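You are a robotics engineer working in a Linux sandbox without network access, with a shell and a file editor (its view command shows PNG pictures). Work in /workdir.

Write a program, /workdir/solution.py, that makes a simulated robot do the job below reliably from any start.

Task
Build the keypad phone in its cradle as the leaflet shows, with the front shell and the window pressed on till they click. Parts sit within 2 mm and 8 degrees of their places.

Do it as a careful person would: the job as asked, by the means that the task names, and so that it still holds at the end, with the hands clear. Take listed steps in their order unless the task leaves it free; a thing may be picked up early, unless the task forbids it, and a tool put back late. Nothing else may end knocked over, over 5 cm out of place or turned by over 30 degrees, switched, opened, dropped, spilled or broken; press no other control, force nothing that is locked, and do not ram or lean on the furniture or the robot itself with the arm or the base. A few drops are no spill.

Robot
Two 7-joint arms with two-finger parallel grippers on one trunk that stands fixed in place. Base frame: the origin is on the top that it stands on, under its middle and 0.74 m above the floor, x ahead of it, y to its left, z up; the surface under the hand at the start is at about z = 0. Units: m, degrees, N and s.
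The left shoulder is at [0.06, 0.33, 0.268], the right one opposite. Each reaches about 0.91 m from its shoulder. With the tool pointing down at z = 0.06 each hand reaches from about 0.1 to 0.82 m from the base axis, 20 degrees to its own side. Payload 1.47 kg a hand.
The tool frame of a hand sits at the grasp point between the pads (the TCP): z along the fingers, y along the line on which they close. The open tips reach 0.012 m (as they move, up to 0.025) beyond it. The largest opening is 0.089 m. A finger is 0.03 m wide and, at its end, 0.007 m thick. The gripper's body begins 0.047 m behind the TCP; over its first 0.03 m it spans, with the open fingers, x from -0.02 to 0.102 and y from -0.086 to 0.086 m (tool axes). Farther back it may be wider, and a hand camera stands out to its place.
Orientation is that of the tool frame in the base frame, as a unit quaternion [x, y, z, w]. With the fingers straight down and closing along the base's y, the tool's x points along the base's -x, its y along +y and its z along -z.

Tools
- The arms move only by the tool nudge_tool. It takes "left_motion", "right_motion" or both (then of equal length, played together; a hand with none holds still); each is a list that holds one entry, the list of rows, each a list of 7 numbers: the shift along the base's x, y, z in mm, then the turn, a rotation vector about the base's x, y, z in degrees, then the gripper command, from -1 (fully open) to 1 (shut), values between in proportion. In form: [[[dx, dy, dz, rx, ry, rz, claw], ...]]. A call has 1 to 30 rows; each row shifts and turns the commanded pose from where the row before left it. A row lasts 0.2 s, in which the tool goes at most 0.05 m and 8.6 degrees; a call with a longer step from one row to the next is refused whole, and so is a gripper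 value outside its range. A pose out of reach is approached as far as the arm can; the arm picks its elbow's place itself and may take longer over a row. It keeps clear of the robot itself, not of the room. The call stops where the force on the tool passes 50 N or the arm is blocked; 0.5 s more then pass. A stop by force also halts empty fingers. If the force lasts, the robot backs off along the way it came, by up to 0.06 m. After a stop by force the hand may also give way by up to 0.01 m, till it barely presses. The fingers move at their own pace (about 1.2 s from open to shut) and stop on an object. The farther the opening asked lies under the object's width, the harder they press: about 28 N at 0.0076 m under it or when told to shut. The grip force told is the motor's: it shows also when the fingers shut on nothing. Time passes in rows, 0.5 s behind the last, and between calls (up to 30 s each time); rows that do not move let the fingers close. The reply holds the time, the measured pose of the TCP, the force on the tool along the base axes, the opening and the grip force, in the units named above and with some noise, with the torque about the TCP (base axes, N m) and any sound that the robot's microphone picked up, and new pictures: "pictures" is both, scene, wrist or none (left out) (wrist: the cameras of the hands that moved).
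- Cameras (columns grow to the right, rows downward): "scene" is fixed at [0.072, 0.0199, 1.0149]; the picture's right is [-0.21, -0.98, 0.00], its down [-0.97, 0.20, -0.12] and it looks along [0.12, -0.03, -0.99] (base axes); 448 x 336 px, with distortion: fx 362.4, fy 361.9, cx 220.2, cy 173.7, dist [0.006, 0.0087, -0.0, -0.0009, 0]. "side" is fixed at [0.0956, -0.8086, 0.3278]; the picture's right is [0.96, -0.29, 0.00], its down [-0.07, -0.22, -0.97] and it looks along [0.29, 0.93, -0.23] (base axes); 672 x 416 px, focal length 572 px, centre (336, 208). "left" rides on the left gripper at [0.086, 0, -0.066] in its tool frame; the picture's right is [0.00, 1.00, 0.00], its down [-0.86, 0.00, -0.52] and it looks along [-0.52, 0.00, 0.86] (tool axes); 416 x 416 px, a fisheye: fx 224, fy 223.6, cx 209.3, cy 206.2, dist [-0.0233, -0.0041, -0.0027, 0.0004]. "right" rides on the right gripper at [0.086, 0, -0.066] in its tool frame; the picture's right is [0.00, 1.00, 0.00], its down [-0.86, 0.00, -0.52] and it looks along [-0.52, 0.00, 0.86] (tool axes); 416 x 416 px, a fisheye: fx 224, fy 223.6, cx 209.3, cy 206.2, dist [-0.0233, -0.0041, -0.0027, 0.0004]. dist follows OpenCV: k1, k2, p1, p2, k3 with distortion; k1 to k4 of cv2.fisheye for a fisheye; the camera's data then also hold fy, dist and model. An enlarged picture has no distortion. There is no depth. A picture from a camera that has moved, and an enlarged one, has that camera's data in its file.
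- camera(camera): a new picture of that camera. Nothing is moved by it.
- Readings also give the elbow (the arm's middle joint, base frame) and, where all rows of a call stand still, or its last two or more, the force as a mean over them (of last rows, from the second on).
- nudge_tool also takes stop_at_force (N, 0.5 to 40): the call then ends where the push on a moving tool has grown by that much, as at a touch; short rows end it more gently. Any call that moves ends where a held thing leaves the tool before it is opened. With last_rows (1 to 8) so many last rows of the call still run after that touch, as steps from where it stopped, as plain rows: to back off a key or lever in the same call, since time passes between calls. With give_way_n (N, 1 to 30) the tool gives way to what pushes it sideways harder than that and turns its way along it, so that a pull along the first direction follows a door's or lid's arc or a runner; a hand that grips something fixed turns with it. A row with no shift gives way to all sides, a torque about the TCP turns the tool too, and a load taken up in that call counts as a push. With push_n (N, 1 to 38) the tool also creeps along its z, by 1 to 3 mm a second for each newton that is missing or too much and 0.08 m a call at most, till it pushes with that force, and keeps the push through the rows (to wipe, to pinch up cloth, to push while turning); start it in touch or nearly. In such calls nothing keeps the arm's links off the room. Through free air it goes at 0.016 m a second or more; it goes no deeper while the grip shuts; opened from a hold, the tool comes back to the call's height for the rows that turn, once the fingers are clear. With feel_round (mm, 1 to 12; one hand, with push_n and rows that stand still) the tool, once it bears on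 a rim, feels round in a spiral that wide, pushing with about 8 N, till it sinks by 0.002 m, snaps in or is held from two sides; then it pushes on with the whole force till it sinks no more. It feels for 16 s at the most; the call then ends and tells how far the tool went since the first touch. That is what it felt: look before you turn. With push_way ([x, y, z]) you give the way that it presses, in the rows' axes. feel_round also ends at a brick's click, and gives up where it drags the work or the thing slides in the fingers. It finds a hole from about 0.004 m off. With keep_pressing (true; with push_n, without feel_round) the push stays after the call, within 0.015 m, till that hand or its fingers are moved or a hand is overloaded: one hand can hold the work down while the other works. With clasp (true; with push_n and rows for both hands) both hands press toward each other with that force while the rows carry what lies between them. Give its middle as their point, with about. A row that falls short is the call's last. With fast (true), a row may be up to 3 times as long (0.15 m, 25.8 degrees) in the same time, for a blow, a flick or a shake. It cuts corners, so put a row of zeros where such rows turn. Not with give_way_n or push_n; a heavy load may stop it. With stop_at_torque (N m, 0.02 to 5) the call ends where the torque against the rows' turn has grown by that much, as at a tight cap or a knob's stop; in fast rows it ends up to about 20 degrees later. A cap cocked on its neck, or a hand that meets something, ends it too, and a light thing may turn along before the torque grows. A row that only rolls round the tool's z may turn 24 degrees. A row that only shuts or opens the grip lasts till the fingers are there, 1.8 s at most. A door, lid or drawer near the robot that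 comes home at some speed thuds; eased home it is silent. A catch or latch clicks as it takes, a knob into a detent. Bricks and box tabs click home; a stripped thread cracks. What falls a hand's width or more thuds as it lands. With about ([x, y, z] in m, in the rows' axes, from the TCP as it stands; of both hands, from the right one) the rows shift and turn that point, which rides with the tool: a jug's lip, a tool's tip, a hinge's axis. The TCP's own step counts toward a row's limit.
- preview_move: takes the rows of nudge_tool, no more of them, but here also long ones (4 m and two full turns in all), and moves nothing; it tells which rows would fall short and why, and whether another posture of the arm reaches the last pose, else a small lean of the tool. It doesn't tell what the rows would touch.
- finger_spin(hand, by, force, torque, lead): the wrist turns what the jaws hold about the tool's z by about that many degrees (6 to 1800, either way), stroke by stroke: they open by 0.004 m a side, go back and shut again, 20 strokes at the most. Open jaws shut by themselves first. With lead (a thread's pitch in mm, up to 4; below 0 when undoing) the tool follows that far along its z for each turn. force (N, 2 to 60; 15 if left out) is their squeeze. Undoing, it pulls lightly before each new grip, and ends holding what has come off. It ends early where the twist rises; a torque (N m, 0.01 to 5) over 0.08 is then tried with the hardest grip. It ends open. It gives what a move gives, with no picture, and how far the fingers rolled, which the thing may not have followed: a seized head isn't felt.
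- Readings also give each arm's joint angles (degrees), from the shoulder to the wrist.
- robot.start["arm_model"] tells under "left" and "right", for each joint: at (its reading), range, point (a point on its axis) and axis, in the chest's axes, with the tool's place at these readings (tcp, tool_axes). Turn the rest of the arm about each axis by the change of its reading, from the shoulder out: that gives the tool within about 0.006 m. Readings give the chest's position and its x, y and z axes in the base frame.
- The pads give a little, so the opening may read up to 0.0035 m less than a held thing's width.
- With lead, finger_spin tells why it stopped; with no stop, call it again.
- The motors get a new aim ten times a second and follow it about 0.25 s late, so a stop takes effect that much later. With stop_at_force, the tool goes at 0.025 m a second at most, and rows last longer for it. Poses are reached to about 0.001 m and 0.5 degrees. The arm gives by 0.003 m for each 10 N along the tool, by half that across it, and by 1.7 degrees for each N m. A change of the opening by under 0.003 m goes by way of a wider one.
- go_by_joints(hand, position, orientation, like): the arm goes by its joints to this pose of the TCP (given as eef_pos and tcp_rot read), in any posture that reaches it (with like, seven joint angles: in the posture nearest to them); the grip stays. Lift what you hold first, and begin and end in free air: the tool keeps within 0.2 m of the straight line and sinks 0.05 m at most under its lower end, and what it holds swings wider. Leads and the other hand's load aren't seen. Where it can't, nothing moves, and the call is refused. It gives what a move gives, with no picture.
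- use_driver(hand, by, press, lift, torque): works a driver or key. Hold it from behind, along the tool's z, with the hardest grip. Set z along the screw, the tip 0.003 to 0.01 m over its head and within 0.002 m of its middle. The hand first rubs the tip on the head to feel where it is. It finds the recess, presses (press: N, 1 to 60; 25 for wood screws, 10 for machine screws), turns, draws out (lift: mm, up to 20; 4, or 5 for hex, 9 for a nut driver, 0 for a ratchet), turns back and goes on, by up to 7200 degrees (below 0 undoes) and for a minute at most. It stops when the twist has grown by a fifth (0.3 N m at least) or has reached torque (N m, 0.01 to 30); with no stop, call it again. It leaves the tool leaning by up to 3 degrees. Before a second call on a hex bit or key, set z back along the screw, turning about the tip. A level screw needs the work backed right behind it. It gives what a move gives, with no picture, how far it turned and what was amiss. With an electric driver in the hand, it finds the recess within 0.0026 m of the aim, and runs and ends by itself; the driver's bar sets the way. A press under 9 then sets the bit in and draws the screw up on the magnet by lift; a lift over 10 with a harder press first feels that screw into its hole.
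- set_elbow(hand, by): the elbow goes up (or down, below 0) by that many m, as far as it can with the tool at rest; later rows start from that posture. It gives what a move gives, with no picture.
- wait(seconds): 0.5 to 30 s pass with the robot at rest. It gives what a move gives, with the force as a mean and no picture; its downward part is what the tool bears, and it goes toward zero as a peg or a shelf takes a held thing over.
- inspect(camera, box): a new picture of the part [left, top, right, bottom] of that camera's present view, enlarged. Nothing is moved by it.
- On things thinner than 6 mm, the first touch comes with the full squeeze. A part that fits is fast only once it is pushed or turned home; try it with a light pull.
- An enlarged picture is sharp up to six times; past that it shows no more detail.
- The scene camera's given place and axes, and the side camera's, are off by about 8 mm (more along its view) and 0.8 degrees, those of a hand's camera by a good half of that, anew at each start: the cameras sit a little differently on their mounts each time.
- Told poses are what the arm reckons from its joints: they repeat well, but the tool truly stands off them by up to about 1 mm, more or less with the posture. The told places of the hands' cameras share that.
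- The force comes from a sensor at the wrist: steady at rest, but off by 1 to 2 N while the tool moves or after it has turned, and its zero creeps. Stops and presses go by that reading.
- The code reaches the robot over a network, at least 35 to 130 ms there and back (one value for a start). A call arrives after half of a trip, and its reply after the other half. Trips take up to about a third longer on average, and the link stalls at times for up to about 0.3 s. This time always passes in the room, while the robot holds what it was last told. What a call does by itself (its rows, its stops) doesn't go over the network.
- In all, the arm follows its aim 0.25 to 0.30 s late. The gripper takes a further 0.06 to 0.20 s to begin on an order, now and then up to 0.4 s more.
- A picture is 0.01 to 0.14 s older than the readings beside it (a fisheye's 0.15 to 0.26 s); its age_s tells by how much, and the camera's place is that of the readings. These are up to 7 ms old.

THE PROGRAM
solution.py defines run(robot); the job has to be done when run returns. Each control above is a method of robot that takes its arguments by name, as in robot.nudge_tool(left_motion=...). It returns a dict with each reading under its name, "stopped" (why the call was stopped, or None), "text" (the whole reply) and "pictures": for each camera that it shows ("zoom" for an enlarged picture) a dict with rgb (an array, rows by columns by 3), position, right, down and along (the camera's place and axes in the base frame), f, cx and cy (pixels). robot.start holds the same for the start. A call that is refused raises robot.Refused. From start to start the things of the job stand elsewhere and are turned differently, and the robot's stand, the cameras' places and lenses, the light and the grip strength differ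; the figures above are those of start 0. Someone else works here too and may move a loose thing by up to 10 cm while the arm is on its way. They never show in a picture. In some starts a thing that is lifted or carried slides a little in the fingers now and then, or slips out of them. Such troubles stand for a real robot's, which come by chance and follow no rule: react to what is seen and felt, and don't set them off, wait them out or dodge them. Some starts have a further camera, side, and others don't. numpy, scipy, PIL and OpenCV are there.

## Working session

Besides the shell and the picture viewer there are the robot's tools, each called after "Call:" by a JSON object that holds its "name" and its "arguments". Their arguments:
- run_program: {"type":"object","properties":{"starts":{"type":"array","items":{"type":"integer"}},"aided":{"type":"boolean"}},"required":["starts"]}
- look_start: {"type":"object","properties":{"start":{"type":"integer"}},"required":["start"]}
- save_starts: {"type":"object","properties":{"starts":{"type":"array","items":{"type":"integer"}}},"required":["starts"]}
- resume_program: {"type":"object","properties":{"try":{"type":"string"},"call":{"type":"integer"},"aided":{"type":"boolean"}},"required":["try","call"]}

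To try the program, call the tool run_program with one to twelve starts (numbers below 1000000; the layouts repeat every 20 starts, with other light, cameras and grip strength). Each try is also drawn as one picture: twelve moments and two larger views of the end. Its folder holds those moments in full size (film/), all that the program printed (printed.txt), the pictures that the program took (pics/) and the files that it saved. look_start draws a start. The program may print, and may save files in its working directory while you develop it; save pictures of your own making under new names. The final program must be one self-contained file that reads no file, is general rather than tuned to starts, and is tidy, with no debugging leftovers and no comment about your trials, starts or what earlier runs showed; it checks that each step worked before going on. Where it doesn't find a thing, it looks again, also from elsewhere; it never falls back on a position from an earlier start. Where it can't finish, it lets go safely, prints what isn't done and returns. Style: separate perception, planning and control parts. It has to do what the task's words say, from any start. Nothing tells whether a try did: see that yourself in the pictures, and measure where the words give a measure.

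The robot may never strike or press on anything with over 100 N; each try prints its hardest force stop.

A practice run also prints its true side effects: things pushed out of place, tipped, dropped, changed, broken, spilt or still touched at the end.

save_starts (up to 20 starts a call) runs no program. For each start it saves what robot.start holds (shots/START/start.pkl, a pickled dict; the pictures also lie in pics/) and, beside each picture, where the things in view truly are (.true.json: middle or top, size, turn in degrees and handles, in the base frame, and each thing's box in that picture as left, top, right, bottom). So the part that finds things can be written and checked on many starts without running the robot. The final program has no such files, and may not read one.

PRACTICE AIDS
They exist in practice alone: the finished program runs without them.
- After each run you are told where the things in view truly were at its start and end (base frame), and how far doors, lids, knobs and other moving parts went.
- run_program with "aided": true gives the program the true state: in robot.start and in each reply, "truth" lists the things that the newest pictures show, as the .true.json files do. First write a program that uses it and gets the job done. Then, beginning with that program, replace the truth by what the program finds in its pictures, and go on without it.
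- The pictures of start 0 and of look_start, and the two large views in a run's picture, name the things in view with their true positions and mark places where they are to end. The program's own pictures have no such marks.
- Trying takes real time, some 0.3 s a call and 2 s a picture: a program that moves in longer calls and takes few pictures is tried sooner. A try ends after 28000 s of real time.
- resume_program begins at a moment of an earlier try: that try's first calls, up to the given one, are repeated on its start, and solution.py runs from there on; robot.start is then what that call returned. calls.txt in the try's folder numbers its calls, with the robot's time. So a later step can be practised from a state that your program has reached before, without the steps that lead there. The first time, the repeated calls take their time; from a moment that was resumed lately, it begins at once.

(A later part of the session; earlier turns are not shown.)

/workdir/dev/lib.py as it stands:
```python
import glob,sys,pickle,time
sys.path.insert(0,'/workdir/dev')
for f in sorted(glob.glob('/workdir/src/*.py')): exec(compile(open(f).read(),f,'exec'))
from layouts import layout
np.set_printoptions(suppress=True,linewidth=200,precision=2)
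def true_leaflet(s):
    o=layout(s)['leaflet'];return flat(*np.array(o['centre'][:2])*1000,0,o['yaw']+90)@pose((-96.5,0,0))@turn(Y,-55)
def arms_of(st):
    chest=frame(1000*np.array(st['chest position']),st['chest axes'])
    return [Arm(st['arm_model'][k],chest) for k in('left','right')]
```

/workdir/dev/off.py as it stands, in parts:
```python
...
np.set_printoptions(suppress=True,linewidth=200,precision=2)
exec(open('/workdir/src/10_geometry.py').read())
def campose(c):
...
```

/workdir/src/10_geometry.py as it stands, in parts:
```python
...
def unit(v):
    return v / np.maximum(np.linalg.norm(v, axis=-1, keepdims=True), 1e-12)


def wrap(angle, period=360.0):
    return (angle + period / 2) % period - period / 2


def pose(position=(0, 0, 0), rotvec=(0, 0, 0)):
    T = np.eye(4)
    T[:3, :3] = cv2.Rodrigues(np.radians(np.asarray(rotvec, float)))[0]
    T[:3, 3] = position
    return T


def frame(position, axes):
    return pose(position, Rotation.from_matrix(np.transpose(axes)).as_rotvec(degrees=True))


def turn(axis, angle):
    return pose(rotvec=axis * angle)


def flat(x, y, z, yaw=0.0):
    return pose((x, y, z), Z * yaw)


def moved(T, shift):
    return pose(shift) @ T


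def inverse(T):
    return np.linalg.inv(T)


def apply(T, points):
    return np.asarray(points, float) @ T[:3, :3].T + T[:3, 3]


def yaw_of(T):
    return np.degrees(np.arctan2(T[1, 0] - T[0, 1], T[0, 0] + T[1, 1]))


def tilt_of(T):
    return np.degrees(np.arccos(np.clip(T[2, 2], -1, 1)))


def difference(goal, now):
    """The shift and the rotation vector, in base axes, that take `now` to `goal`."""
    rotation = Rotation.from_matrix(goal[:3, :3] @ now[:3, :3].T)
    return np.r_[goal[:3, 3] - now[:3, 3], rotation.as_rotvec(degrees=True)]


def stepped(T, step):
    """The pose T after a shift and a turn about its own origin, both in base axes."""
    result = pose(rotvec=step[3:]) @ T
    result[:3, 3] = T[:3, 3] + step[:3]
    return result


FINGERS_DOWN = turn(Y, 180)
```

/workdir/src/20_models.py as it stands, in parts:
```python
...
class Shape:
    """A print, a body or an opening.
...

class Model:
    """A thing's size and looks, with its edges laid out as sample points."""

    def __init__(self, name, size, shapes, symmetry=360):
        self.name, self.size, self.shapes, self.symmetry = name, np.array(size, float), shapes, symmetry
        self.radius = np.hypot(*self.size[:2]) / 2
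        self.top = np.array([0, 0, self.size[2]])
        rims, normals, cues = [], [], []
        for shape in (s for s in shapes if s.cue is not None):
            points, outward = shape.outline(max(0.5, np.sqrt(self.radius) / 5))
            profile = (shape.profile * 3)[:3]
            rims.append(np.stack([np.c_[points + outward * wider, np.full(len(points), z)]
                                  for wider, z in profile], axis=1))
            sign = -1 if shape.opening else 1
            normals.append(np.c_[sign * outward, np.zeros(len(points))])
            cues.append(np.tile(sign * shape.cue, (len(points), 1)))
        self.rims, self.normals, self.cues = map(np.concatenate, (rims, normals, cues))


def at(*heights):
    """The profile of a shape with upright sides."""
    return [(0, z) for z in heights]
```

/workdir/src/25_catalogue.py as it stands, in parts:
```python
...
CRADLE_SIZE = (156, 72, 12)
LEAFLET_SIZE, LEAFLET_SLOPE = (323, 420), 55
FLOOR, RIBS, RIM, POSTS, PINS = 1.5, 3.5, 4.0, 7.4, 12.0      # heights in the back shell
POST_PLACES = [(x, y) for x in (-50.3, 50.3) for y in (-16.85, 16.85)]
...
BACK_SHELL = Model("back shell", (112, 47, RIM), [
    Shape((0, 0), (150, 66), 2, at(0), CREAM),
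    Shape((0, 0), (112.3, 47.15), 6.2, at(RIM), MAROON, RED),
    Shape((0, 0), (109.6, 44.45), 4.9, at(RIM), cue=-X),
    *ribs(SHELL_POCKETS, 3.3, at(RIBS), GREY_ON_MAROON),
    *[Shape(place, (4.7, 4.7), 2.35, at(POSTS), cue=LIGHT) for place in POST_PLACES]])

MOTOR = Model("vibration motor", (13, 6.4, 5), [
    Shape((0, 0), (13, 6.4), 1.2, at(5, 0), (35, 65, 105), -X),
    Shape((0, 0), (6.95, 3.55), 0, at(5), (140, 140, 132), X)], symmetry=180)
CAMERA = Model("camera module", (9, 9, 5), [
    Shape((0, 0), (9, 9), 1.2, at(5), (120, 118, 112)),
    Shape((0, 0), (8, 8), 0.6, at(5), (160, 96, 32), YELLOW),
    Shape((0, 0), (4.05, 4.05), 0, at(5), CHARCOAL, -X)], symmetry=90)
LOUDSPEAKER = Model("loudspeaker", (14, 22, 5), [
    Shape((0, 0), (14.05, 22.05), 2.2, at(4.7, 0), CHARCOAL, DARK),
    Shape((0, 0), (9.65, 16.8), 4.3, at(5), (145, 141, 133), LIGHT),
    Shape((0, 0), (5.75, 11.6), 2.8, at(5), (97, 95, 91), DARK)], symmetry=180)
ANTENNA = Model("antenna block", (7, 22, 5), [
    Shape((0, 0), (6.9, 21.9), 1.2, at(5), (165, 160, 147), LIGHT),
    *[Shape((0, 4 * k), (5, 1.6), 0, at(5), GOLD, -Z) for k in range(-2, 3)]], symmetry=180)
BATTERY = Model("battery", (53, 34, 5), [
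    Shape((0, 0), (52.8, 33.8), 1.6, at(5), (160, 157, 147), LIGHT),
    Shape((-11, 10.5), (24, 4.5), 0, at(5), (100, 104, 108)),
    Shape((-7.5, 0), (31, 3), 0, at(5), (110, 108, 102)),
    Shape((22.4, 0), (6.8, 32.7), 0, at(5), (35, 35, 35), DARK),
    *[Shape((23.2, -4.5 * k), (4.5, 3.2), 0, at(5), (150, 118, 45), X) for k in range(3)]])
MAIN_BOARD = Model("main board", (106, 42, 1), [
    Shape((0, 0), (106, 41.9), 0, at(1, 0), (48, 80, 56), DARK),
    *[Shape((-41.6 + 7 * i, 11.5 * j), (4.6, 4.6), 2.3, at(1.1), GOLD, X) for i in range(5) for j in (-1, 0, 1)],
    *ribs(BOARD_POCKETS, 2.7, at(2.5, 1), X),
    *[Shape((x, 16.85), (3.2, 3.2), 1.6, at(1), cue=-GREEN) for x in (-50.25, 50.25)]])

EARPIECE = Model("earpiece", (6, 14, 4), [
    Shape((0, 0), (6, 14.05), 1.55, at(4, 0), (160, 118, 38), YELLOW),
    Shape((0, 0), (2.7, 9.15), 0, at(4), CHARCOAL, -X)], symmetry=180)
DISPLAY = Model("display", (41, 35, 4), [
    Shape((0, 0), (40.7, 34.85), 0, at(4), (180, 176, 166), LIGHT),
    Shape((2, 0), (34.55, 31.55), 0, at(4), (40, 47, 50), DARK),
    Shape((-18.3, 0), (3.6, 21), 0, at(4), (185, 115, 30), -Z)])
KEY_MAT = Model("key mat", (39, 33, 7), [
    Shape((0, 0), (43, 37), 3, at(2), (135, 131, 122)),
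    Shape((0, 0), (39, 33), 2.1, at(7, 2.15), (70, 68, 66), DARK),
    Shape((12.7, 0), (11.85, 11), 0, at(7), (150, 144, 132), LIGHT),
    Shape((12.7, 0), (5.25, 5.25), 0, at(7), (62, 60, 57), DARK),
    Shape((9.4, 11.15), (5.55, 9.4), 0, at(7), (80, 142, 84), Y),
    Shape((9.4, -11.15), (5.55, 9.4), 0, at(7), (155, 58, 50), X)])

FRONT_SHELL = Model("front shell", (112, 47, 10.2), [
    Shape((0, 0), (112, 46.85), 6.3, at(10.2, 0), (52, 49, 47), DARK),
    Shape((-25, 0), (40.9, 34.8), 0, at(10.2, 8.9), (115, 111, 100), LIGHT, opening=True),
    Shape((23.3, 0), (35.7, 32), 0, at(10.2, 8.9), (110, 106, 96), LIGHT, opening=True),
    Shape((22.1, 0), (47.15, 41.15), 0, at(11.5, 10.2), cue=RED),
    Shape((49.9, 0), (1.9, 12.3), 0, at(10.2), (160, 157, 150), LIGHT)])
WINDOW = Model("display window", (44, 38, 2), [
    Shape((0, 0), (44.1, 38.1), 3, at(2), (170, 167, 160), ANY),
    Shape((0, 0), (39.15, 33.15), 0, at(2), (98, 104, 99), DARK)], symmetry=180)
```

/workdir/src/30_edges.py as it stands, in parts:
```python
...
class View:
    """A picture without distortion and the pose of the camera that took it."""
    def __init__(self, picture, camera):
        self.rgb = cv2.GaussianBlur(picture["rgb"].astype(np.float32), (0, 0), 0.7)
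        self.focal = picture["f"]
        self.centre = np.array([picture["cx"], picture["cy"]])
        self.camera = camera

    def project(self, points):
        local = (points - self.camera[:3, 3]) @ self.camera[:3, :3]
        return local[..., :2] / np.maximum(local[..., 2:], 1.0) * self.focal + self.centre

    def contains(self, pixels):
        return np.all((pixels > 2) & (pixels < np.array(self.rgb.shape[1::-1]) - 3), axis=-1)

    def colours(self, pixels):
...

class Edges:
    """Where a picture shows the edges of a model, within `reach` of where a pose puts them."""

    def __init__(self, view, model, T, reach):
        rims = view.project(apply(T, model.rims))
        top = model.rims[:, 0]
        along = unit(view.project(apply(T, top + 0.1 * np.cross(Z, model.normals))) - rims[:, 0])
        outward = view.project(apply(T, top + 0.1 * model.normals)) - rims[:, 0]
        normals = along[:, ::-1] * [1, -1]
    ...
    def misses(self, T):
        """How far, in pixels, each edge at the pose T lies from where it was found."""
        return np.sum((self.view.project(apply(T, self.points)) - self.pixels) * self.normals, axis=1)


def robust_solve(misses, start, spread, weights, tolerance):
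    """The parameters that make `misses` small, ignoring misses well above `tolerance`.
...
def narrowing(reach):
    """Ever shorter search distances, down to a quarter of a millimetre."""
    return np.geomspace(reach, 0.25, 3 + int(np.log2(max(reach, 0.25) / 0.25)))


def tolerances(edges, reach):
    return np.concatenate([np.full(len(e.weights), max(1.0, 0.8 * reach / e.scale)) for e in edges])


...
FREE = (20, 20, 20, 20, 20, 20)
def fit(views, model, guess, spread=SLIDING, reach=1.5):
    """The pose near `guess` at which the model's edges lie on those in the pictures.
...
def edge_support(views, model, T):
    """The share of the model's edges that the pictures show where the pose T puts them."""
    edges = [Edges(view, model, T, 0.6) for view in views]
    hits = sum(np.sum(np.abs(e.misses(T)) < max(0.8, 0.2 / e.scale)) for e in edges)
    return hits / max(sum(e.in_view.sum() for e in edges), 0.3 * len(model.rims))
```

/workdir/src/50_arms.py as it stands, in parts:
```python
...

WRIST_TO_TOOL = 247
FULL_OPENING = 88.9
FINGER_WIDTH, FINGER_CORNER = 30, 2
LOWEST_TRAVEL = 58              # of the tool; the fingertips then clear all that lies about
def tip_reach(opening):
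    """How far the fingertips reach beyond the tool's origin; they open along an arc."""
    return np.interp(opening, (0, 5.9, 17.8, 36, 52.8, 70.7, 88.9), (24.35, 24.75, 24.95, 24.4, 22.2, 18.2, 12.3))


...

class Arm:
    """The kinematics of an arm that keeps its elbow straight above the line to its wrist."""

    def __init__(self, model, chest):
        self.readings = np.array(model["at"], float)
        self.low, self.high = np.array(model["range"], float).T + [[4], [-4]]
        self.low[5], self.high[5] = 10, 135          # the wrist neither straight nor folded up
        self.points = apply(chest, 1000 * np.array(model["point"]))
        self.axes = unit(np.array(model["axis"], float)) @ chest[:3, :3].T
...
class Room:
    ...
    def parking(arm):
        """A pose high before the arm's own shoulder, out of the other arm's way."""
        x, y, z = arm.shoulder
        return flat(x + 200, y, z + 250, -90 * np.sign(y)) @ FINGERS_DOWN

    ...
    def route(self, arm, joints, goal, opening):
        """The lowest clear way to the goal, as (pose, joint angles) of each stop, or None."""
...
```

View /workdir/v/a.png

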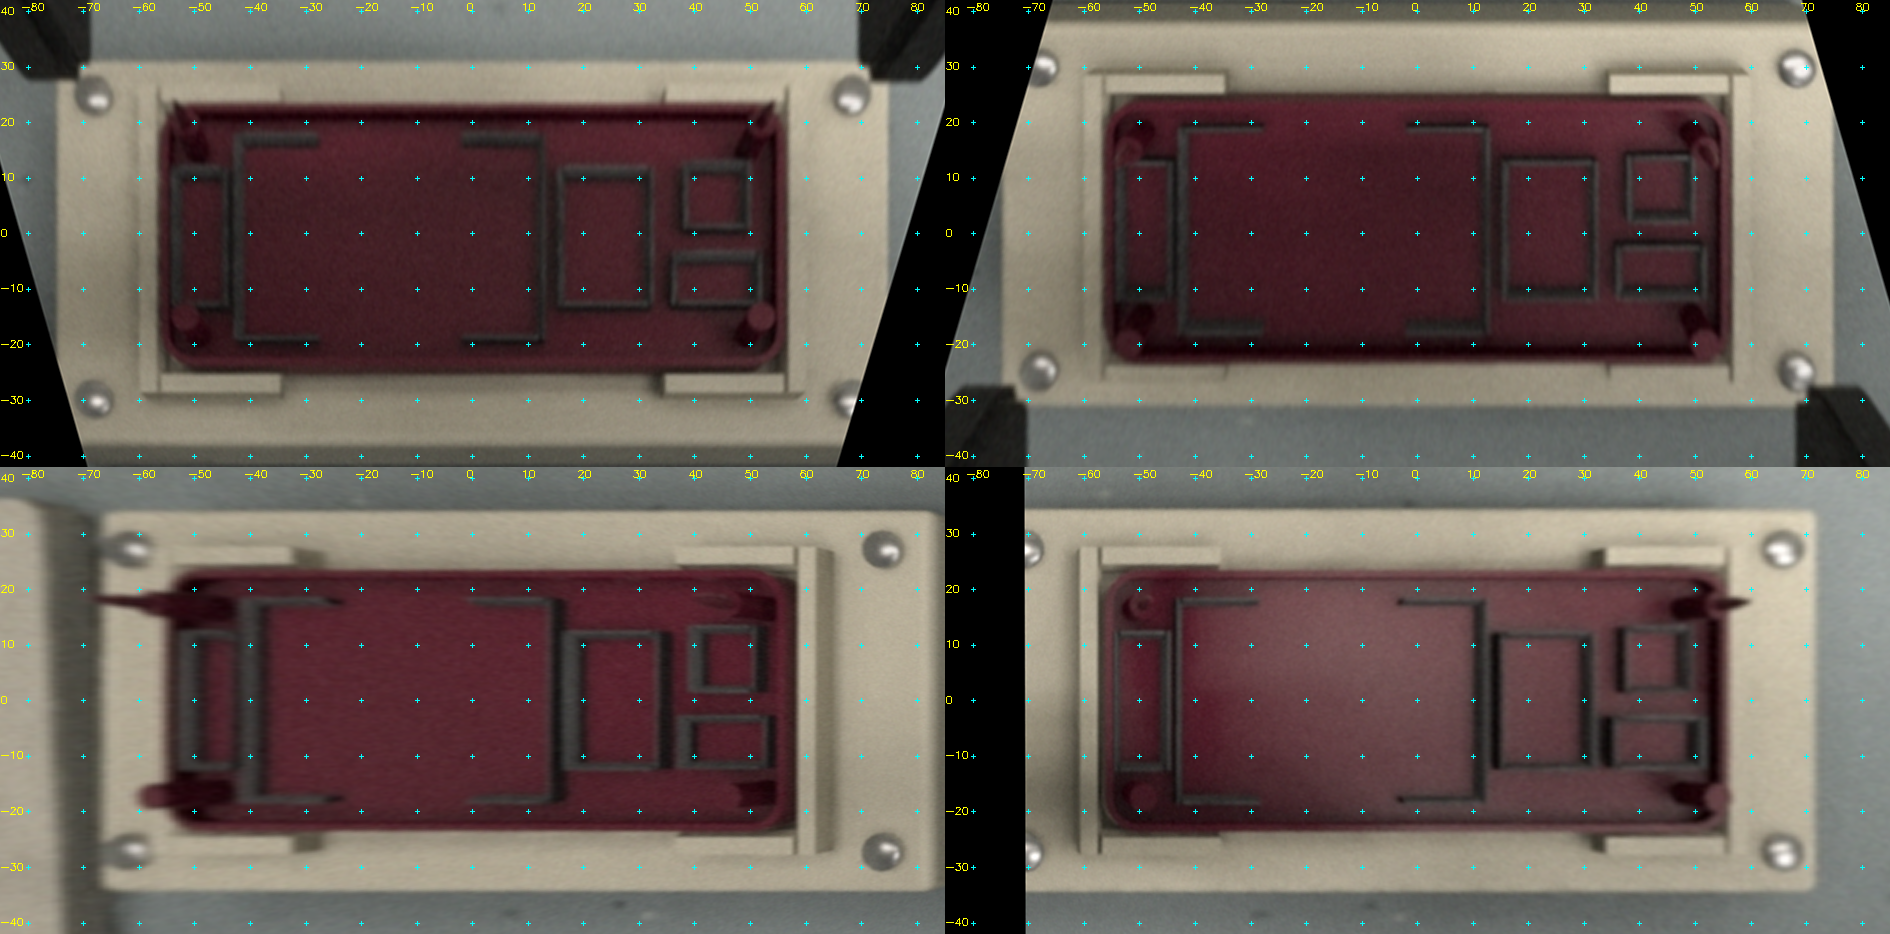

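```bash
cd /workdir && python3 - <<'E'
s=open('src/20_models.py').read()
i=s.index('class Model:');j=s.index('def at(')
s=s[:i]+'''class Model:
    """A thing's size and looks, with its edges and colours laid out as sample points.

    `solids` is what fingers coming from above can meet of it, where that is more than a box.
    """

    def __init__(self, name, size, shapes, symmetry=360, solids=()):
        self.name, self.size, self.shapes, self.symmetry = name, np.array(size, float), shapes, symmetry
        self.radius = np.hypot(*self.size[:2]) / 2
        self.top = Z * self.size[2]
        self.corners = np.array(list(itertools.product((-0.5, 0.5), (-0.5, 0.5), (0, 1)))) * self.size
        self.solids = [Shape((0, 0), size[:2], 1, at(size[2])), *solids]

        rims, normals, cues = [], [], []
        for shape in (s for s in shapes if s.cue is not None):
            points, outward = shape.outline(max(0.5, np.sqrt(self.radius) / 5))
            profile = (shape.profile * 2)[:2]
            rims.append(np.stack([np.c_[points + outward * wider, np.full(len(points), z)]
                                  for wider, z in profile], axis=1))
            sign = -1 if shape.opening else 1
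            normals.append(np.c_[sign * outward, np.zeros(len(points))])
            cues.append(np.tile(sign * shape.cue, (len(points), 1)))
        self.rims, self.normals, self.cues = map(np.concatenate, (rims, normals, cues))

        spots = grid((0, 0), self.radius, self.radius / 20).reshape(-1, 2)
        spots = spots[shapes[0].distance(spots) < 0]
        self.spots, self.tints = np.c_[spots, np.full(len(spots), size[2])], self.paint(spots, self.radius / 20)

    def paint(self, points, blur):
        """The thing's colours at these points of its top."""
        colours = np.zeros((*points.shape[:-1], 3)) + self.shapes[0].colour
        for shape in (s for s in self.shapes if s.colour):
            cover = np.clip(0.5 - shape.distance(points) / blur, 0, 1)[..., None]
            colours += cover * (shape.colour - colours)
        return colours


'''+s[j:]
open('src/20_models.py','w').write(s)

s=open('src/10_geometry.py').read()
s=s.replace('''FINGERS_DOWN =''','''def grid(centre, half, step):
    """Points of a square about the centre, indexed by their steps along x and y."""
    ticks = np.arange(-round(half / step), round(half / step) + 1) * step
    return np.stack(np.meshgrid(ticks, ticks, indexing="ij"), axis=-1) + np.asarray(centre)[:2]


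FINGERS_DOWN =''')
open('src/10_geometry.py','w').write(s)

s=open('src/25_catalogue.py').read()
s=s.replace("1.5, 3.5, 4.0, 7.4, 12.0","2.0, 4.2, 4.7, 8.1, 12.0")
s=s.replace('''for place in POST_PLACES]])''','''for place in POST_PLACES]],
    solids=[Shape((0, 0), CRADLE_SIZE[:2], 1, at(0)), Shape((0, 0), (120, 56), 0, at(3.5)),
            *[Shape(place, (4.7, 4.7), 2.35, at(POSTS)) for place in POST_PLACES],
            *[Shape(place, (2.6, 2.6), 1.3, at(PINS)) for place in POST_PLACES if place[1] > 0]])''')
s=s.replace('''(155, 58, 50), X)])''','''(155, 58, 50), X)],
    solids=[Shape((0, 0), (43, 37), 3, at(2))])''')
s=s.replace('''for x in (-50.25, 50.25)]])''','''for x in (-50.25, 50.25)]],
    solids=[Shape((0, 0), (106, 40), 0, at(2.5))])''')
open('src/25_catalogue.py','w').write(s)

s=open('src/30_edges.py').read()
s=s.replace('''        self.camera = camera

''','''        self.camera = camera
        self.visible = np.pad(np.ones(np.array(self.rgb.shape[:2]) - 6, np.uint8), 3)

    def hide(self, corners):
        """Leaves out of the picture what lies behind the convex body with these corners."""
        cv2.fillConvexPoly(self.visible, cv2.convexHull(self.project(corners).astype(np.int32)), 0)

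''')
s=s.replace('''        return np.all((pixels > 2) & (pixels < np.array(self.rgb.shape[1::-1]) - 3), axis=-1)
''','''        index = np.clip(pixels + 0.5, 0, np.array(self.visible.shape[::-1]) - 1).astype(int)
        return self.visible[index[..., 1], index[..., 0]] > 0
''').replace("0.8 * reach","1.2 * reach")
open('src/30_edges.py','w').write(s)
E
cat > src/35_search.py <<'E'
# --------------------------------------------------------------------------------------
# Perception: finding things by their colours, and measuring where they are
# --------------------------------------------------------------------------------------

def from_above(view, points, height):
    """What the picture shows at a grid of places on a level plane, and where it shows anything."""
    pixels = view.project(np.dstack([points, np.full(points.shape[:2], height)]))
    return view.colours(pixels), view.contains(pixels)


@functools.cache
def templates(model):
    """The step of the model's templates, and (yaw, pattern, mask) for each way it may be turned."""
    step, outline = max(0.45, model.radius / 28), model.shapes[0]
    places = grid((0, 0), np.hypot(*outline.size) / 2, step)
    result = []
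    for yaw in np.arange(0, model.symmetry, 10 if model.radius < 10 else 6):
        points = places @ turn(Z, yaw)[:2, :2]
        mask = outline.distance(points) < 0
        colours = model.paint(points, 2.5 * step)
        pattern = (colours - colours[mask].mean()) * mask[..., None]
        result.append((yaw, np.float32(pattern / np.linalg.norm(pattern)), np.float32(mask)))
    return step, result


def search(view, model, centre, half, count=1):
    """The level poses within `half` of the centre that look most like the model, as (likeness, pose)."""
    step, patterns = templates(model)
    border = len(patterns[0][2]) // 2
    points = grid(centre, half + border * step, step)
    image, seen = from_above(view, points, centre[2] + model.size[2])
    image[~seen] = image.mean()
    total, squares = image.sum(axis=2), np.square(image).sum(axis=2)
    scores = []
    for _, pattern, mask in patterns:
        area = 3 * mask.sum()
        variance = (cv2.matchTemplate(squares, mask, cv2.TM_CCORR)
                    - cv2.matchTemplate(total, mask, cv2.TM_CCORR) ** 2 / area)
        scores.append(cv2.matchTemplate(image, pattern, cv2.TM_CCORR) / np.sqrt(variance + 25 * area))
    best, turns, points = np.max(scores, axis=0), np.argmax(scores, axis=0), points[border:-border, border:-border]
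    found = []
    for _ in range(count):
        peak = np.unravel_index(np.argmax(best), best.shape)
        found.append((best[peak], flat(*points[peak], centre[2], patterns[turns[peak]][0])))
        best[np.linalg.norm(points - points[peak], axis=2) < model.radius] = -1
    return found


def likeness(view, model, T):
    """How well, from -1 to 1, the picture's colours agree with those of the model at the pose T."""
    pixels = view.project(apply(T, model.spots))
    seen = view.contains(pixels)
    if seen.mean() < 0.3:
        return 0.0
    return np.corrcoef(view.colours(pixels[None])[0, seen].ravel(), model.tints[seen].ravel())[0, 1]


def measure(views, model, level_pose):
    """The full pose of a thing that looks like `level_pose` in the first view, and its edge support."""
    top = apply(level_pose, model.top)
    ray = views[0].camera[:3, 3] - top
    results = []
    for tilts in ([0], [-45, -30, -15, -7, 7, 15, 30, 45]):
        guesses = [max((moved(level_pose, ray / ray[2] * rise) @ pose(model.top, axis * tilt) @ pose(-model.top)
                        for rise in np.arange(2, 34, 0.5) - top[2]),
                       key=lambda T: sum(likeness(view, model, T) for view in views[1:]))
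                   for tilt in tilts for axis in ((X, Y) if tilt else (X,))]
        guesses.sort(key=lambda T: -sum(likeness(view, model, T) for view in views))
        for guess in guesses[:4]:
            T = fit(views, model, guess, FREE, 1 + model.radius / 20)
            results.append((T, edge_support(views, model, T)))
        if results[0][1] > 0.8:
            break
    return max(results, key=lambda result: result[1])


def calibrate(views, tools, mount, shell):
    """The camera's true place on the tool, and the back shell's pose, from views of it all round."""
    def varied(x):
        return stepped(mount, x[:6]), stepped(shell, x[6:])

    def aim_cameras(x):
        camera_on_tool, T = varied(x)
        for view, tool in zip(views, tools):
            view.camera = tool @ camera_on_tool
        return T

    marks = []
    for view in views:
        _, rough = search(view, BACK_SHELL, shell[:3, 3], 20)[0]
        marks.append(view.project(apply(fit([view], BACK_SHELL, rough, (20, 20, 5, 0, 0, 5), 3), BACK_SHELL.corners)))

    def mark_misses(x):
        corners = apply(aim_cameras(x), BACK_SHELL.corners)
        return np.concatenate([view.project(corners) - mark for view, mark in zip(views, marks)]).ravel()

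    def edge_misses(x):
        T = aim_cameras(x)
        return np.concatenate([e.misses(T) for e in edges])

    x, spread = np.zeros(12), (10, 10, 0, 2, 2, 2, 20, 20, 20, 1, 1, 10)
    for tolerance in (100, 20, 5, 2):
        x = robust_solve(mark_misses, x, spread, 1.0, tolerance)
    for distance in narrowing(0.8):
        T = aim_cameras(x)
        edges = [Edges(view, BACK_SHELL, T, distance) for view in views]
        x = robust_solve(edge_misses, x, spread, np.concatenate([e.weights for e in edges]), tolerances(edges, distance))
    return *varied(x), edge_support(views, BACK_SHELL, aim_cameras(x))
E
cat > src/55_grasps.py <<'E'
# --------------------------------------------------------------------------------------
# Planning: grasps
# --------------------------------------------------------------------------------------

ROOM_TO_PICK, ROOM_TO_RELEASE = 6, 4        # how much wider than a part the fingers open


class Relief:
    """The height of everything near a place, widened by a margin."""

    HALF, STEP = 80, 0.5

    def __init__(self, centre, things, margin):
        points = grid(centre, self.HALF, self.STEP)
        self.corner, self.heights = points[0, 0], np.zeros(points.shape[:2])
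        for model, T in things.items():
            if np.linalg.norm(T[:2, 3] - centre[:2]) < model.radius + 1.5 * self.HALF:
                for solid in model.solids:
                    top = T @ pose(Z * solid.profile[0][1])
                    local = (points - top[:2, 3]) @ np.linalg.pinv(top[:2, :2]).T
                    heights = np.where(solid.distance(local) < margin, local @ top[2, :2] + top[2, 3], 0)
                    self.heights = np.maximum(self.heights, heights)

    def headroom(self, points):
        """How far the points can sink before one of them touches."""
        index = np.clip(np.round((points[:, :2] - self.corner) / self.STEP).astype(int), 0, len(self.heights) - 1)
        return np.min(points[:, 2] - self.heights[index[:, 0], index[:, 1]])


def finger_sweep(shut, opening):
    """Points on the fingers' ends and edges, in the tool's frame, between two openings."""
    half = FINGER_WIDTH / 2
    across = np.linspace(-half, half, 31)
    rounding = FINGER_CORNER - np.sqrt(FINGER_CORNER ** 2 - np.maximum(np.abs(across) - half + FINGER_CORNER, 0) ** 2)
    outline = [*zip(across, rounding), *itertools.product((-half, half), np.arange(3, 25, 1.5))]
    return np.array([(x, side * y, tip_reach(shut) - back) for x, back in outline for side in (-1, 1)
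                     for y in np.linspace(shut / 2, opening / 2 + (7 if back < 10 else 12), 9)])


@dataclass
class Grasp:
    """A way to take a part: the tool's pose in the part's frame, and the openings before and after.

    A grasp that `fits` can also set the part into its seat, from `drop` above it.
    """
    tool: np.ndarray
    opening: float
    width: float
    cost: float
    fits: bool = False
    drop: float = 0.0


def pinch(model, T, heading):
    """For level fingers turned by `heading` from the part's yaw: a frame between the highest
    points that they would pinch, and how wide the part is between them."""
    level = flat(*apply(T, model.top), yaw_of(T) + heading)
    corners = apply(inverse(level) @ T, model.corners)
    low, high = corners[:, 1].min(), corners[:, 1].max()
    height = min(0, corners[corners[:, 1] < low + 0.8, 2].max(), corners[corners[:, 1] > high - 0.8, 2].max())
    return level @ pose((0, (low + high) / 2, height)), high - low


def grasps(model, T, others, seat, below):
    """The ways to take the part that lies at T among `others`, the best first.

    `below` holds what lies round its seat.
    """
    here, there = Relief(T[:3, 3], others, 1.2), Relief(seat[:3, 3], below, 0.8)
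    seats = [seat @ turn(Z, yaw) for yaw in range(0, 360, model.symmetry)]
    deep = max(3.0, model.size[2] / 2)
    found = []
    for heading in range(0, 360, 15 if model.radius < 35 else 90):
        middle, span = pinch(model, T, heading)
        width, askew = model.size[1 - round(heading / 90) % 2], abs(wrap(heading, 90))
        if span > 70 or askew > 30:
            continue
        closing = finger_sweep(width, span + ROOM_TO_PICK)
        releasing = finger_sweep(width, width + ROOM_TO_RELEASE)
        for pitch in (0, 8, -8, 15, -15, 22, -22, 32, 45):
            rough, fitting = [], [[] for _ in seats]
            for offset in np.r_[0, np.outer((-1, 1), (2, 4, 6, 8, 9, 10, 11, 12, 13)).ravel()]:
                tool = middle @ FINGERS_DOWN @ turn(Y, pitch) @ pose((offset, 0, -tip_reach(width)))
                depth = min(deep, here.headroom(apply(tool, closing)) - 0.8)
                if depth < 1.5:
                    continue
                cost = (offset / 9) ** 2 + abs(pitch) / 15 + askew / 10 + 0.5 * (width > min(model.size[:2]))
                rough.append(Grasp(inverse(T) @ moved(tool, -Z * depth), span + ROOM_TO_PICK, width,
                                   cost + 2 * (deep - depth) + 6))
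                if askew == 0 and tilt_of(T) < 3 and abs(pitch) < 20:
                    for choices, goal in zip(fitting, seats):
                        free = there.headroom(apply(goal @ inverse(T) @ tool, releasing))
                        bite = min(depth, max(free - 0.2, 2.3))
                        drop = max(bite - free, 0)
                        choices.append(Grasp(inverse(T) @ moved(tool, -Z * bite), span + ROOM_TO_PICK, width,
                                             cost + deep - bite + 4 * max(2.3 - bite, 0) + 1.5 * drop, goal, drop))
            found += [min(choices, key=lambda g: g.cost) for choices in (rough, *fitting) if choices]
    return sorted(found, key=lambda g: g.cost)
E
cat > /tmp/t.py <<'E'
exec(open('/workdir/dev/lib.py').read())
P=flat(293,20,12,-90)
SE=[(CAMERA,(44,7.5,FLOOR)),(MOTOR,(44,-7.5,FLOOR)),(LOUDSPEAKER,(24,0,FLOOR)),(ANTENNA,(-49.5,0,FLOOR)),(BATTERY,(-15,0,FLOOR)),(MAIN_BOARD,(0,0,POSTS)),(EARPIECE,(48.7,0,POSTS+1)),(DISPLAY,(21.55,0,POSTS+1)),(KEY_MAT,(-25,0,POSTS+1)),(FRONT_SHELL,(0,0,RIM)),(WINDOW,(22.1,0,RIM+10.2))]
below={BACK_SHELL:P}
for m,p in SE:
    t=time.time();T=flat(300,200,0,0);seat=P@pose(p)
    G=grasps(m,T,{},seat,below);print(m.name,len(G),round(time.time()-t,2))
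    last=-1
    for g in G:
        if g.cost-last>0.01 and g.cost<7.5:
            last=g.cost;c=apply(inverse(g.tool),m.top)
            if g.cost<G[0].cost+1.5: print('   cost %.2f drop %.1f w %.1f yaw %d pitch %d'%(g.cost,g.drop,g.width,yaw_of((inverse(seat)@g.fits if g.fits is not False else np.eye(4))@g.tool@FINGERS_DOWN),round(tilt_of(g.tool@FINGERS_DOWN))),c-[0,0,tip_reach(g.width)],g.fits is not False)
    below[m]=seat
E
python3 /tmp/t.py
```

```text
camera module 260 0.42
   cost 2.48 drop 0.0 w 9.0 yaw 0 pitch 0 [-12.    0.   -2.3] True
   cost 3.09 drop 0.4 w 9.0 yaw -90 pitch 8 [ 9.68  0.   -2.28] True
   cost 3.32 drop 0.0 w 9.0 yaw 0 pitch 8 [-12.68   0.    -2.28] True
   cost 3.79 drop 0.0 w 9.0 yaw 180 pitch 15 [12.4   0.   -2.22] True
vibration motor 220 0.41
   cost 4.68 drop 0.8 w 13.0 yaw 90 pitch 15 [ 9.4  -0.   -2.22] True
   cost 5.36 drop 1.8 w 13.0 yaw -90 pitch 15 [ 5.4   0.   -2.22] True
   cost 5.64 drop 2.3 w 6.4 yaw 0 pitch 0 [-11.    0.   -2.3] True
   cost 5.73 drop 3.0 w 6.4 yaw 180 pitch 8 [ 0.32  0.   -2.28] True
   cost 6.00 drop 0.0 w 6.4 yaw 0 pitch 0 [ 0.  0. -3.] False
   cost 6.11 drop 2.4 w 13.0 yaw 90 pitch 8 [ 7.68 -0.   -2.28] True
loudspeaker 220 0.41
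   cost 1.25 drop 0.0 w 22.0 yaw 0 pitch 0 [-2.   0.  -2.3] True
antenna block 220 0.42
   cost 0.70 drop 0.0 w 7.0 yaw 90 pitch 0 [ 0.   0.  -2.3] True
battery 200 0.41
   cost 0.70 drop 0.0 w 34.0 yaw 0 pitch 0 [ 0.   0.  -2.3] True
main board 0 0.13
earpiece 220 0.44
   cost 0.70 drop 0.0 w 6.0 yaw 90 pitch 0 [ 0.   0.  -2.3] True
display 200 0.44
   cost 0.70 drop 0.0 w 35.0 yaw 0 pitch 0 [ 0.   0.  -2.3] True
key mat 200 0.48
   cost 0.00 drop 0.0 w 33.0 yaw 0 pitch 0 [ 0.   0.  -3.5] True
   cost 0.54 drop 0.0 w 33.0 yaw 0 pitch 8 [ 0.49  0.   -3.46] True
   cost 1.20 drop 0.0 w 39.0 yaw 90 pitch 0 [ 0.   0.  -2.8] True
   cost 1.46 drop 0.0 w 33.0 yaw 0 pitch 15 [-5.1   0.   -3.37] True
front shell 28 0.19
   cost 0.00 drop 0.0 w 47.0 yaw 0 pitch 0 [ 0.   0.  -5.1] True
   cost 0.53 drop 0.0 w 47.0 yaw 0 pitch 8 [ 0.71  0.   -5.05] True
   cost 1.00 drop 0.0 w 47.0 yaw 0 pitch 15 [ 1.32  0.   -4.93] True
display window 0 0.45
```

```bash
cd /workdir && python3 - <<'E'
s=open('src/55_grasps.py').read()
s=s.replace('''    A grasp that `fits` can also set the part into its seat, from `drop` above it.
''','''    With a `goal`, the grasp can also set the part into its seat at that pose, from `drop` above it.
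''').replace("    fits: bool = False\n","    goal: np.ndarray = None\n")
open('src/55_grasps.py','w').write(s)
s=open('src/25_catalogue.py').read()
s+='''
# The leaflet's steps in their order: each part, what it goes onto, and its place there.
SEATS = {CAMERA: (BACK_SHELL, (44, 7.5, FLOOR)),
         MOTOR: (BACK_SHELL, (44, -7.5, FLOOR)),
         LOUDSPEAKER: (BACK_SHELL, (24, 0, FLOOR)),
         ANTENNA: (BACK_SHELL, (-49.5, 0, FLOOR)),
         BATTERY: (BACK_SHELL, (-15, 0, FLOOR)),
         MAIN_BOARD: (BACK_SHELL, (0, 0, POSTS)),
         EARPIECE: (MAIN_BOARD, (48.7, 0, 1)),
         DISPLAY: (MAIN_BOARD, (21.55, 0, 1)),
         KEY_MAT: (MAIN_BOARD, (-25, 0, 1)),
         FRONT_SHELL: (BACK_SHELL, (0, 0, RIM)),
         WINDOW: (FRONT_SHELL, (22.1, 0, 10.2))}
'''
open('src/25_catalogue.py','w').write(s)
E
cat > src/60_hand.py <<'E'
# --------------------------------------------------------------------------------------
# Control: one hand
# --------------------------------------------------------------------------------------

class Mishap(Exception):
    """A step went wrong, and may be tried again."""


class Hand:
    """Moves one arm, works its fingers and takes pictures with its camera."""

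    def __init__(self, robot, side, arm, room):
        self.robot, self.side, self.arm, self.room = robot, side, arm, room
        self.reply, self.lens = robot.start, robot.start["pictures"][side]
        self.aim, self.asked_opening, self.steady = self.tool, FULL_OPENING, False
        camera = frame(1000 * np.array(self.lens["position"]), [self.lens[k] for k in ("right", "down", "along")])
        self.mount = inverse(self.tool) @ camera
        self.phone = None           # the back shell's pose as this arm reckons it

    @property
    def tool(self):
        return pose(1000 * np.array(self.reply[self.side + "_eef_pos"]),
                    Rotation.from_quat(self.reply[self.side + "_tcp_rot"]).as_rotvec(degrees=True))

    @property
    def joints(self):
        return np.array(self.reply[self.side + "_joint angles"], float)

    @property
    def opening(self):
        return 1000 * self.reply[self.side + "_opening"]

    @property
    def holding(self):
        return self.opening > self.asked_opening + 0.5 and self.reply[self.side + "_finger_force"] > 3

    def play(self, steps, **options):
        """Runs rows of shifts and turns. Returns why they were cut short, if they were."""
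        claw = float(np.clip(1 - 2 * self.asked_opening / FULL_OPENING, -1, 1))
        rows = [[*map(float, step), claw] for step in steps]
        self.reply, self.steady = self.robot.nudge_tool(**{self.side + "_motion": [rows]}, **options), False
        if self.reply["stopped"]:
            self.aim = self.tool
        return self.reply["stopped"]

    def move(self, goal, step=8.0, **options):
        """Goes a short way in a straight line. Returns why it was cut short, if it was."""
        way, self.aim = difference(goal, self.aim), goal
        rows = min(int(max(np.linalg.norm(way[:3]) / step, np.linalg.norm(way[3:]) / 5)) + 1, 30)
        return self.play([way / rows] * rows, **options)

    def feel(self, goal, force=3.0):
        """Goes slowly toward the goal, and tells whether it touched something on the way."""
        return bool(self.move(goal, step=1.0, stop_at_force=force))

    def settle(self, goal, within=0.3):
        """Comes to rest exactly over the goal. The arm ignores tiny steps, so each goes with a hop."""
        self.move(goal, stop_at_force=5)
        hop = np.r_[2 * Z, 0, 0, 0]
        for attempt in range(8):
            error = difference(goal, self.tool)
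            if np.linalg.norm(error[:2]) < within + 0.03 * attempt:
                break
            self.play([0.7 * error + hop, -hop])
        self.aim = moved(goal, Z * (self.aim[2, 3] - goal[2, 3]))

    def set_opening(self, opening):
        self.asked_opening = max(opening, 0)
        self.play([np.zeros(6)] * 3)

    def rise(self):
        """Goes straight up to where the hand can travel."""
        if self.tool[2, 3] < LOWEST_TRAVEL + 2:
            self.move(moved(self.aim, Z * (LOWEST_TRAVEL + 5 - self.aim[2, 3])))

    def posture(self, goal, opening=None):
        return self.room.posture(self.arm, goal, opening or self.opening)

    def swing(self, goal, joints):
        try:
            self.reply = self.robot.go_by_joints(
                hand=self.side, position=(goal[:3, 3] / 1000).tolist(), like=joints.tolist(),
                orientation=Rotation.from_matrix(goal[:3, :3]).as_quat().tolist())
        except self.robot.Refused as refusal:
            raise Mishap(f"the {self.side} arm refused a move: {refusal}") from refusal
        self.aim, self.steady = goal, False
        if self.reply["stopped"]:
            self.aim = self.tool
            raise Mishap(f"the {self.side} arm was stopped: {self.reply['stopped']}")

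    def travel(self, goal):
        """Goes anywhere through free air, by the arm's joints."""
        stops = self.room.route(self.arm, self.joints, goal, self.opening)
        if stops is None:
            raise Mishap(f"the {self.side} arm has no clear way")
        for stop in stops:
            self.swing(*stop)

    def park(self):
        self.rise()
        self.travel(self.room.parking(self.arm))

    def view(self, centre, radius):
        """An enlarged picture of what lies within the radius of the centre."""
        if not self.steady:
            self.reply, self.steady = self.robot.wait(seconds=0.5), True
        camera = self.tool @ self.mount
        circle = [apply(flat(*centre, yaw), radius * X) for yaw in range(0, 360, 30)]
        box = fisheye_box(self.lens, apply(inverse(camera), circle))
        view = View(self.robot.inspect(camera=self.side, box=box)["pictures"]["zoom"], camera)
        for body in hand_outlines(self.opening):
            view.hide(apply(self.tool, body))
        return view
E
python3 - <<'E'
s=open('/workdir/src/30_edges.py').read()
s=s.replace('''class Edges:''','''def fisheye_box(lens, points):
    """A square of a hand camera's picture that holds the points, given in the camera's frame."""
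    angle = np.arctan2(np.hypot(points[:, 0], points[:, 1]), points[:, 2])
    bent = angle * np.polyval([*lens["dist"][::-1], 1], angle ** 2)
    pixels = unit(points[:, :2]) * bent[:, None] * lens["f"] + (lens["cx"], lens["cy"])
    size = len(lens["rgb"])
    side = int(np.clip(np.ptp(pixels, axis=0).max(), size / 6 + 1, 0.6 * size))
    corner = np.clip((pixels.min(axis=0) + pixels.max(axis=0) - side) / 2, 0, size - side).astype(int)
    return [*corner.tolist(), *(corner + side).tolist()]


class Edges:''')
open('/workdir/src/30_edges.py','w').write(s)
s=open('/workdir/src/50_arms.py').read()
s=s.replace('''class Arm:''','''def hand_outlines(opening):
    """The corners of boxes that hold what the hand's camera sees of the hand itself."""
    tip, gap = tip_reach(opening), opening / 2
    boxes = [((-20, 22), (-60, 60), (-80, -45))]
    for side in (-1, 1):
        boxes += [((-15.5, 15.5), (side * (gap - 0.7), side * (gap + 14)), (tip - 65, tip + 0.5)),
                  ((-15.5, 15.5), (side * gap, side * (gap + 40)), (-70, tip - 38))]
    return [np.array(list(itertools.product(*box))) for box in boxes]


class Arm:''')
s+='''
    def viewpoint(self, arm, now, target, opening, earlier=(), distance=65, slant=0):
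        """A clear pose, turned much like `now`, from which the hand's camera sees the target.

        It looks from about `slant` degrees off straight above, and from another side than
        the `earlier` views did.
        """
        choices = []
        for yaw, pitch, ahead, farther in itertools.product(
                range(-180, 180, 30), (0, -15, 20, 40), (100, 75, 35, 5), (0, 45, 130)):
            T = (flat(*target, yaw_of(now @ FINGERS_DOWN) + yaw) @ FINGERS_DOWN @ turn(Y, pitch)
                 @ pose((-ahead, 0, -distance - farther)))
            ray = unit(apply(T, CAMERA_ON_TOOL) - target)
            if T[2, 3] > LOWEST_TRAVEL and all(angle_between(ray, view.camera[:3, 3] - target) > 27 for view in earlier):
                choices.append((abs(yaw) / 6 + abs(pitch) + farther / 2 + abs(angle_between(ray, Z) - slant), T))
        choices.sort(key=lambda choice: choice[0])
        return next((T for _, T in choices if self.posture(arm, T, opening) is not None), None)
'''
s=s.replace("WRIST_TO_TOOL = 247\n","WRIST_TO_TOOL = 247\nCAMERA_ON_TOOL = (86, 0, -66)\n")
open('/workdir/src/50_arms.py','w').write(s)
s=open('/workdir/src/10_geometry.py').read()
s=s.replace('''def wrap(''','''def angle_between(a, b):
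    return np.degrees(np.arccos(np.clip(unit(a) @ unit(b), -1, 1)))


def wrap(''').replace("return np.degrees(np.arccos(np.clip(T[2, 2], -1, 1)))","return angle_between(T[:3, 2], Z)")
open('/workdir/src/10_geometry.py','w').write(s)
E
cat > /tmp/t.py <<'E'
exec(open('/workdir/dev/lib.py').read())
S=pickle.load(open('runs/008_start20/shots.pkl','rb'))
M,C=pickle.load(open('dev/cal20.pkl','rb'))
MOUNT=pose([86.3,0.1,-66.0],[-24.37,-24.43,87.68])
print(difference(M,MOUNT))
for n in range(12): c=S['shell%02d'%n];print(n,c['T'][:3,3],round(yaw_of(c['T']@FINGERS_DOWN)),round(tilt_of(c['T']@FINGERS_DOWN)))
for ids in ([0,1,4,7],[0,1,3,4,6,7],list(range(12)),[1,3,7]):
    t=time.time()
    cs=[S['shell%02d'%n] for n in ids]
    m,T,sup=calibrate([View(c,c['T']@MOUNT) for c in cs],[c['T'] for c in cs],MOUNT,flat(290,24,12,-88))
    print(ids,difference(m,MOUNT),difference(T,flat(293,20,12,-90)),sup,time.time()-t)
for nm,mod,p in (('motor',MOTOR,(365,181,0)),('module',CAMERA,(416,50,0)),('loudspeaker',LOUDSPEAKER,(439,12,0)),('display',DISPLAY,(233,-174,12)),('window',WINDOW,(293,-196,12)),('battery',BATTERY,(296,310,3))):
    V=[View(S[nm+k],S[nm+k]['T']@(MOUNT if p[1]>100 else m)) for k in '012']
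    for a,b in((0,1),(0,2),(1,2)):
        t=time.time();sc,T=search(V[a],mod,np.array(p),20)[0]
        T,sup=measure([V[a],V[b]],mod,T);print(nm,round(sc,2),T[:3,3],round(yaw_of(T),1),round(tilt_of(T),1),round(sup,2),round(angle_between(V[a].camera[:3,3]-p,V[b].camera[:3,3]-p)),round(time.time()-t,2))
E
python3 /tmp/t.py
```

```text
[ 0.43  1.81  0.67 -0.14 -0.4  -0.04]
0 [378.9  20.1  79.1] 0 0
1 [296.1  20.5  67.6] 0 0
2 [216.6  20.3  96.7] 0 25
3 [292.6 -65.9  78.8] -90 0
4 [293.1  17.   67.5] -90 0
5 [293.2  95.8  96.7] -90 25
6 [207.4  19.8  79.3] 180 0
7 [290.3  19.8  68. ] 180 0
8 [293.7 106.1  78.5] 90 0
9 [293.1  22.7  67.7] 90 0
10 [293.1 -56.5  96.5] 90 25
11 [293.3  17.1 192.8] 90 0
[0, 1, 4, 7] [15.61  0.74  0.    1.22  1.68 -0.43] [-7.15  3.24 21.79  0.69 -0.11  0.13] 0.0748567335243553 0.8779699802398682
[0, 1, 3, 4, 6, 7] [ 0.17  2.28  0.    0.03 -0.35 -0.06] [  0.1   -0.39   0.69   0.02  -0.3  179.95] 0.49426934097421205 1.1679222583770752
[0, 1, 2, 3, 4, 5, 6, 7, 8, 9, 10, 11] [ 18.84 -40.09   0.    -2.42  -3.26  -3.04] [-12.33  95.11 -28.87   0.14   1.37  33.45] 0.05621642363775902 2.295135974884033
[1, 3, 7] [ 0.07 -7.58  0.    2.12 -0.5   0.55] [34.41 10.73  2.99  0.16 -0.08 11.97] 0.03685741998060136 0.5664880275726318
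motor 0.91 [363.72 177.34  -4.4 ] 127.0 1.3 0.85 27 0.08
motor 0.91 [363.34 177.83  -2.73] 126.7 7.2 0.47 29 0.28
motor 0.89 [364.03 189.4   14.62] 122.3 25.2 0.41 37 0.28
module 0.91 [430.03  53.32   1.91] 25.1 1.5 0.5 27 0.28
module 0.91 [430.08  53.34   1.86] 25.1 1.8 1.0 33 0.04
module 0.91 [415.25  65.05   1.43] 25.2 1.9 0.74 51 0.21
loudspeaker 0.94 [453.15  14.76   1.57] 138.5 3.2 0.6 26 0.41
loudspeaker 0.94 [453.15  14.75   1.59] 138.5 3.2 0.85 33 0.12
loudspeaker 0.92 [438.5   26.92   2.43] 138.3 2.0 0.76 51 0.33
display 0.72 [ 247.12 -171.     13.25] -105.9 1.5 0.45 26 0.56
display 0.72 [ 247.05 -170.94   13.14] -105.9 2.1 0.54 33 0.49
display 0.88 [ 231.91 -158.93   13.38] -105.9 2.0 0.65 51 0.48
window 0.56 [ 299.38 -189.66   22.47] 73.8 2.3 0.37 27 0.42
window 0.56 [ 300.48 -193.24   28.25] 78.5 15.9 0.25 33 0.39
window 0.75 [ 289.36 -179.49    6.01] 74.1 1.8 0.63 51 0.39
battery 0.7 [293.95 305.27  -2.09] -142.2 7.6 0.58 28 0.59
battery 0.7 [294.48 305.31  -2.24] -142.2 6.0 0.45 30 0.46
battery 0.66 [300.53 314.3    3.16] 38.0 6.0 0.36 37 0.45
```

```bash
cd /workdir && python3 - <<'E'
s=open('src/35_search.py').read()
s=s.replace('''        _, rough = search(view, BACK_SHELL, shell[:3, 3], 20)[0]
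''','''        rough = flat(*search(view, BACK_SHELL, shell[:3, 3], 20)[0][1][:3, 3], yaw_of(shell))
''')
s=s.replace('''        guesses = [max((moved(level_pose, ray / ray[2] * rise) @ pose(model.top, axis * tilt) @ pose(-model.top)
                        for rise in np.arange(2, 34, 0.5) - top[2]),
                       key=lambda T: sum(likeness(view, model, T) for view in views[1:]))
                   for tilt in tilts for axis in ((X, Y) if tilt else (X,))]
''','''        guesses = [max((moved(level_pose, ray / ray[2] * rise) @ pose(model.top, rotvec) @ pose(-model.top)
                        for rise in np.arange(2, 34, 0.5) - top[2]),
                       key=lambda T: sum(likeness(view, model, T) for view in views[1:]))
                   for rotvec in turns]
''').replace('''    for tilts in ([0], [-45, -30, -15, -7, 7, 15, 30, 45]):
''','''    for turns in ([0 * Z], [180 * Z], [axis * tilt for axis in (X, Y, -X, -Y) for tilt in (7, 15, 30, 45)]):
''').replace("if results[0][1] > 0.8:","if results[-1][1] > 0.8:")
open('src/35_search.py','w').write(s)
E
python3 /tmp/t.py | tail -22
```

```text
[0, 1, 4, 7] [ 0.11  1.4   0.   -0.25 -0.28 -0.18] [-0.03 -0.46  0.62  0.21  0.38  0.07] 0.6912607449856734 0.8918418884277344
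[0, 1, 3, 4, 6, 7] [ 0.1   2.09  0.   -0.04 -0.32 -0.05] [ 0.08 -0.47  0.76  0.24  0.1  -0.03] 0.6728748806112703 1.1898753643035889
[0, 1, 2, 3, 4, 5, 6, 7, 8, 9, 10, 11] [ 0.15  2.07  0.   -0.07 -0.34 -0.06] [ 0.15 -0.34  0.54  0.03 -0.24 -0.04] 0.6913801337153773 2.338916063308716
[1, 3, 7] [ 0.46  1.98  0.   -0.15 -0.43  0.04] [ 0.13 -0.32  0.64  0.04  0.03 -0.14] 0.7168099331423113 0.5908687114715576
motor 0.91 [363.72 177.34  -4.4 ] 127.0 1.3 0.85 27 0.08
motor 0.91 [363.34 177.83  -2.73] 126.7 7.2 0.47 29 0.3
motor 0.89 [364.03 189.4   14.62] 122.3 25.2 0.41 37 0.3
module 0.91 [415.72  50.24   1.33] 25.6 1.0 0.75 31 0.3
module 0.91 [415.76  50.21   2.19] 25.6 0.5 0.75 32 0.3
module 0.91 [416.3   49.96   1.71] 25.4 0.4 0.96 51 0.05
loudspeaker 0.94 [438.71  11.7    1.65] 139.1 1.5 1.0 30 0.16
loudspeaker 0.94 [438.74  11.91   1.81] 139.1 0.3 0.94 32 0.13
loudspeaker 0.92 [438.79  11.81   1.76] 139.0 0.3 0.95 51 0.13
display 0.71 [ 232.64 -174.16   13.31] -105.4 0.7 0.77 30 0.59
display 0.71 [ 232.63 -174.16   13.29] -105.5 0.7 0.8 31 0.2
display 0.88 [ 232.61 -174.14   13.44] -105.5 0.4 0.82 51 0.2
window 0.56 [ 286.53 -194.27   13.68] 74.5 3.6 0.48 31 0.45
window 0.56 [ 285.7  -194.03   13.02] 74.1 2.6 0.48 32 0.44
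window 0.76 [ 293.17 -195.9    13.71] 74.5 0.4 0.88 51 0.12
battery 0.7 [293.95 305.27  -2.09] -142.2 7.6 0.58 28 0.62
battery 0.7 [294.48 305.31  -2.24] -142.2 6.0 0.45 30 0.5
battery 0.66 [300.53 314.3    3.16] 38.0 6.0 0.36 37 0.51
```

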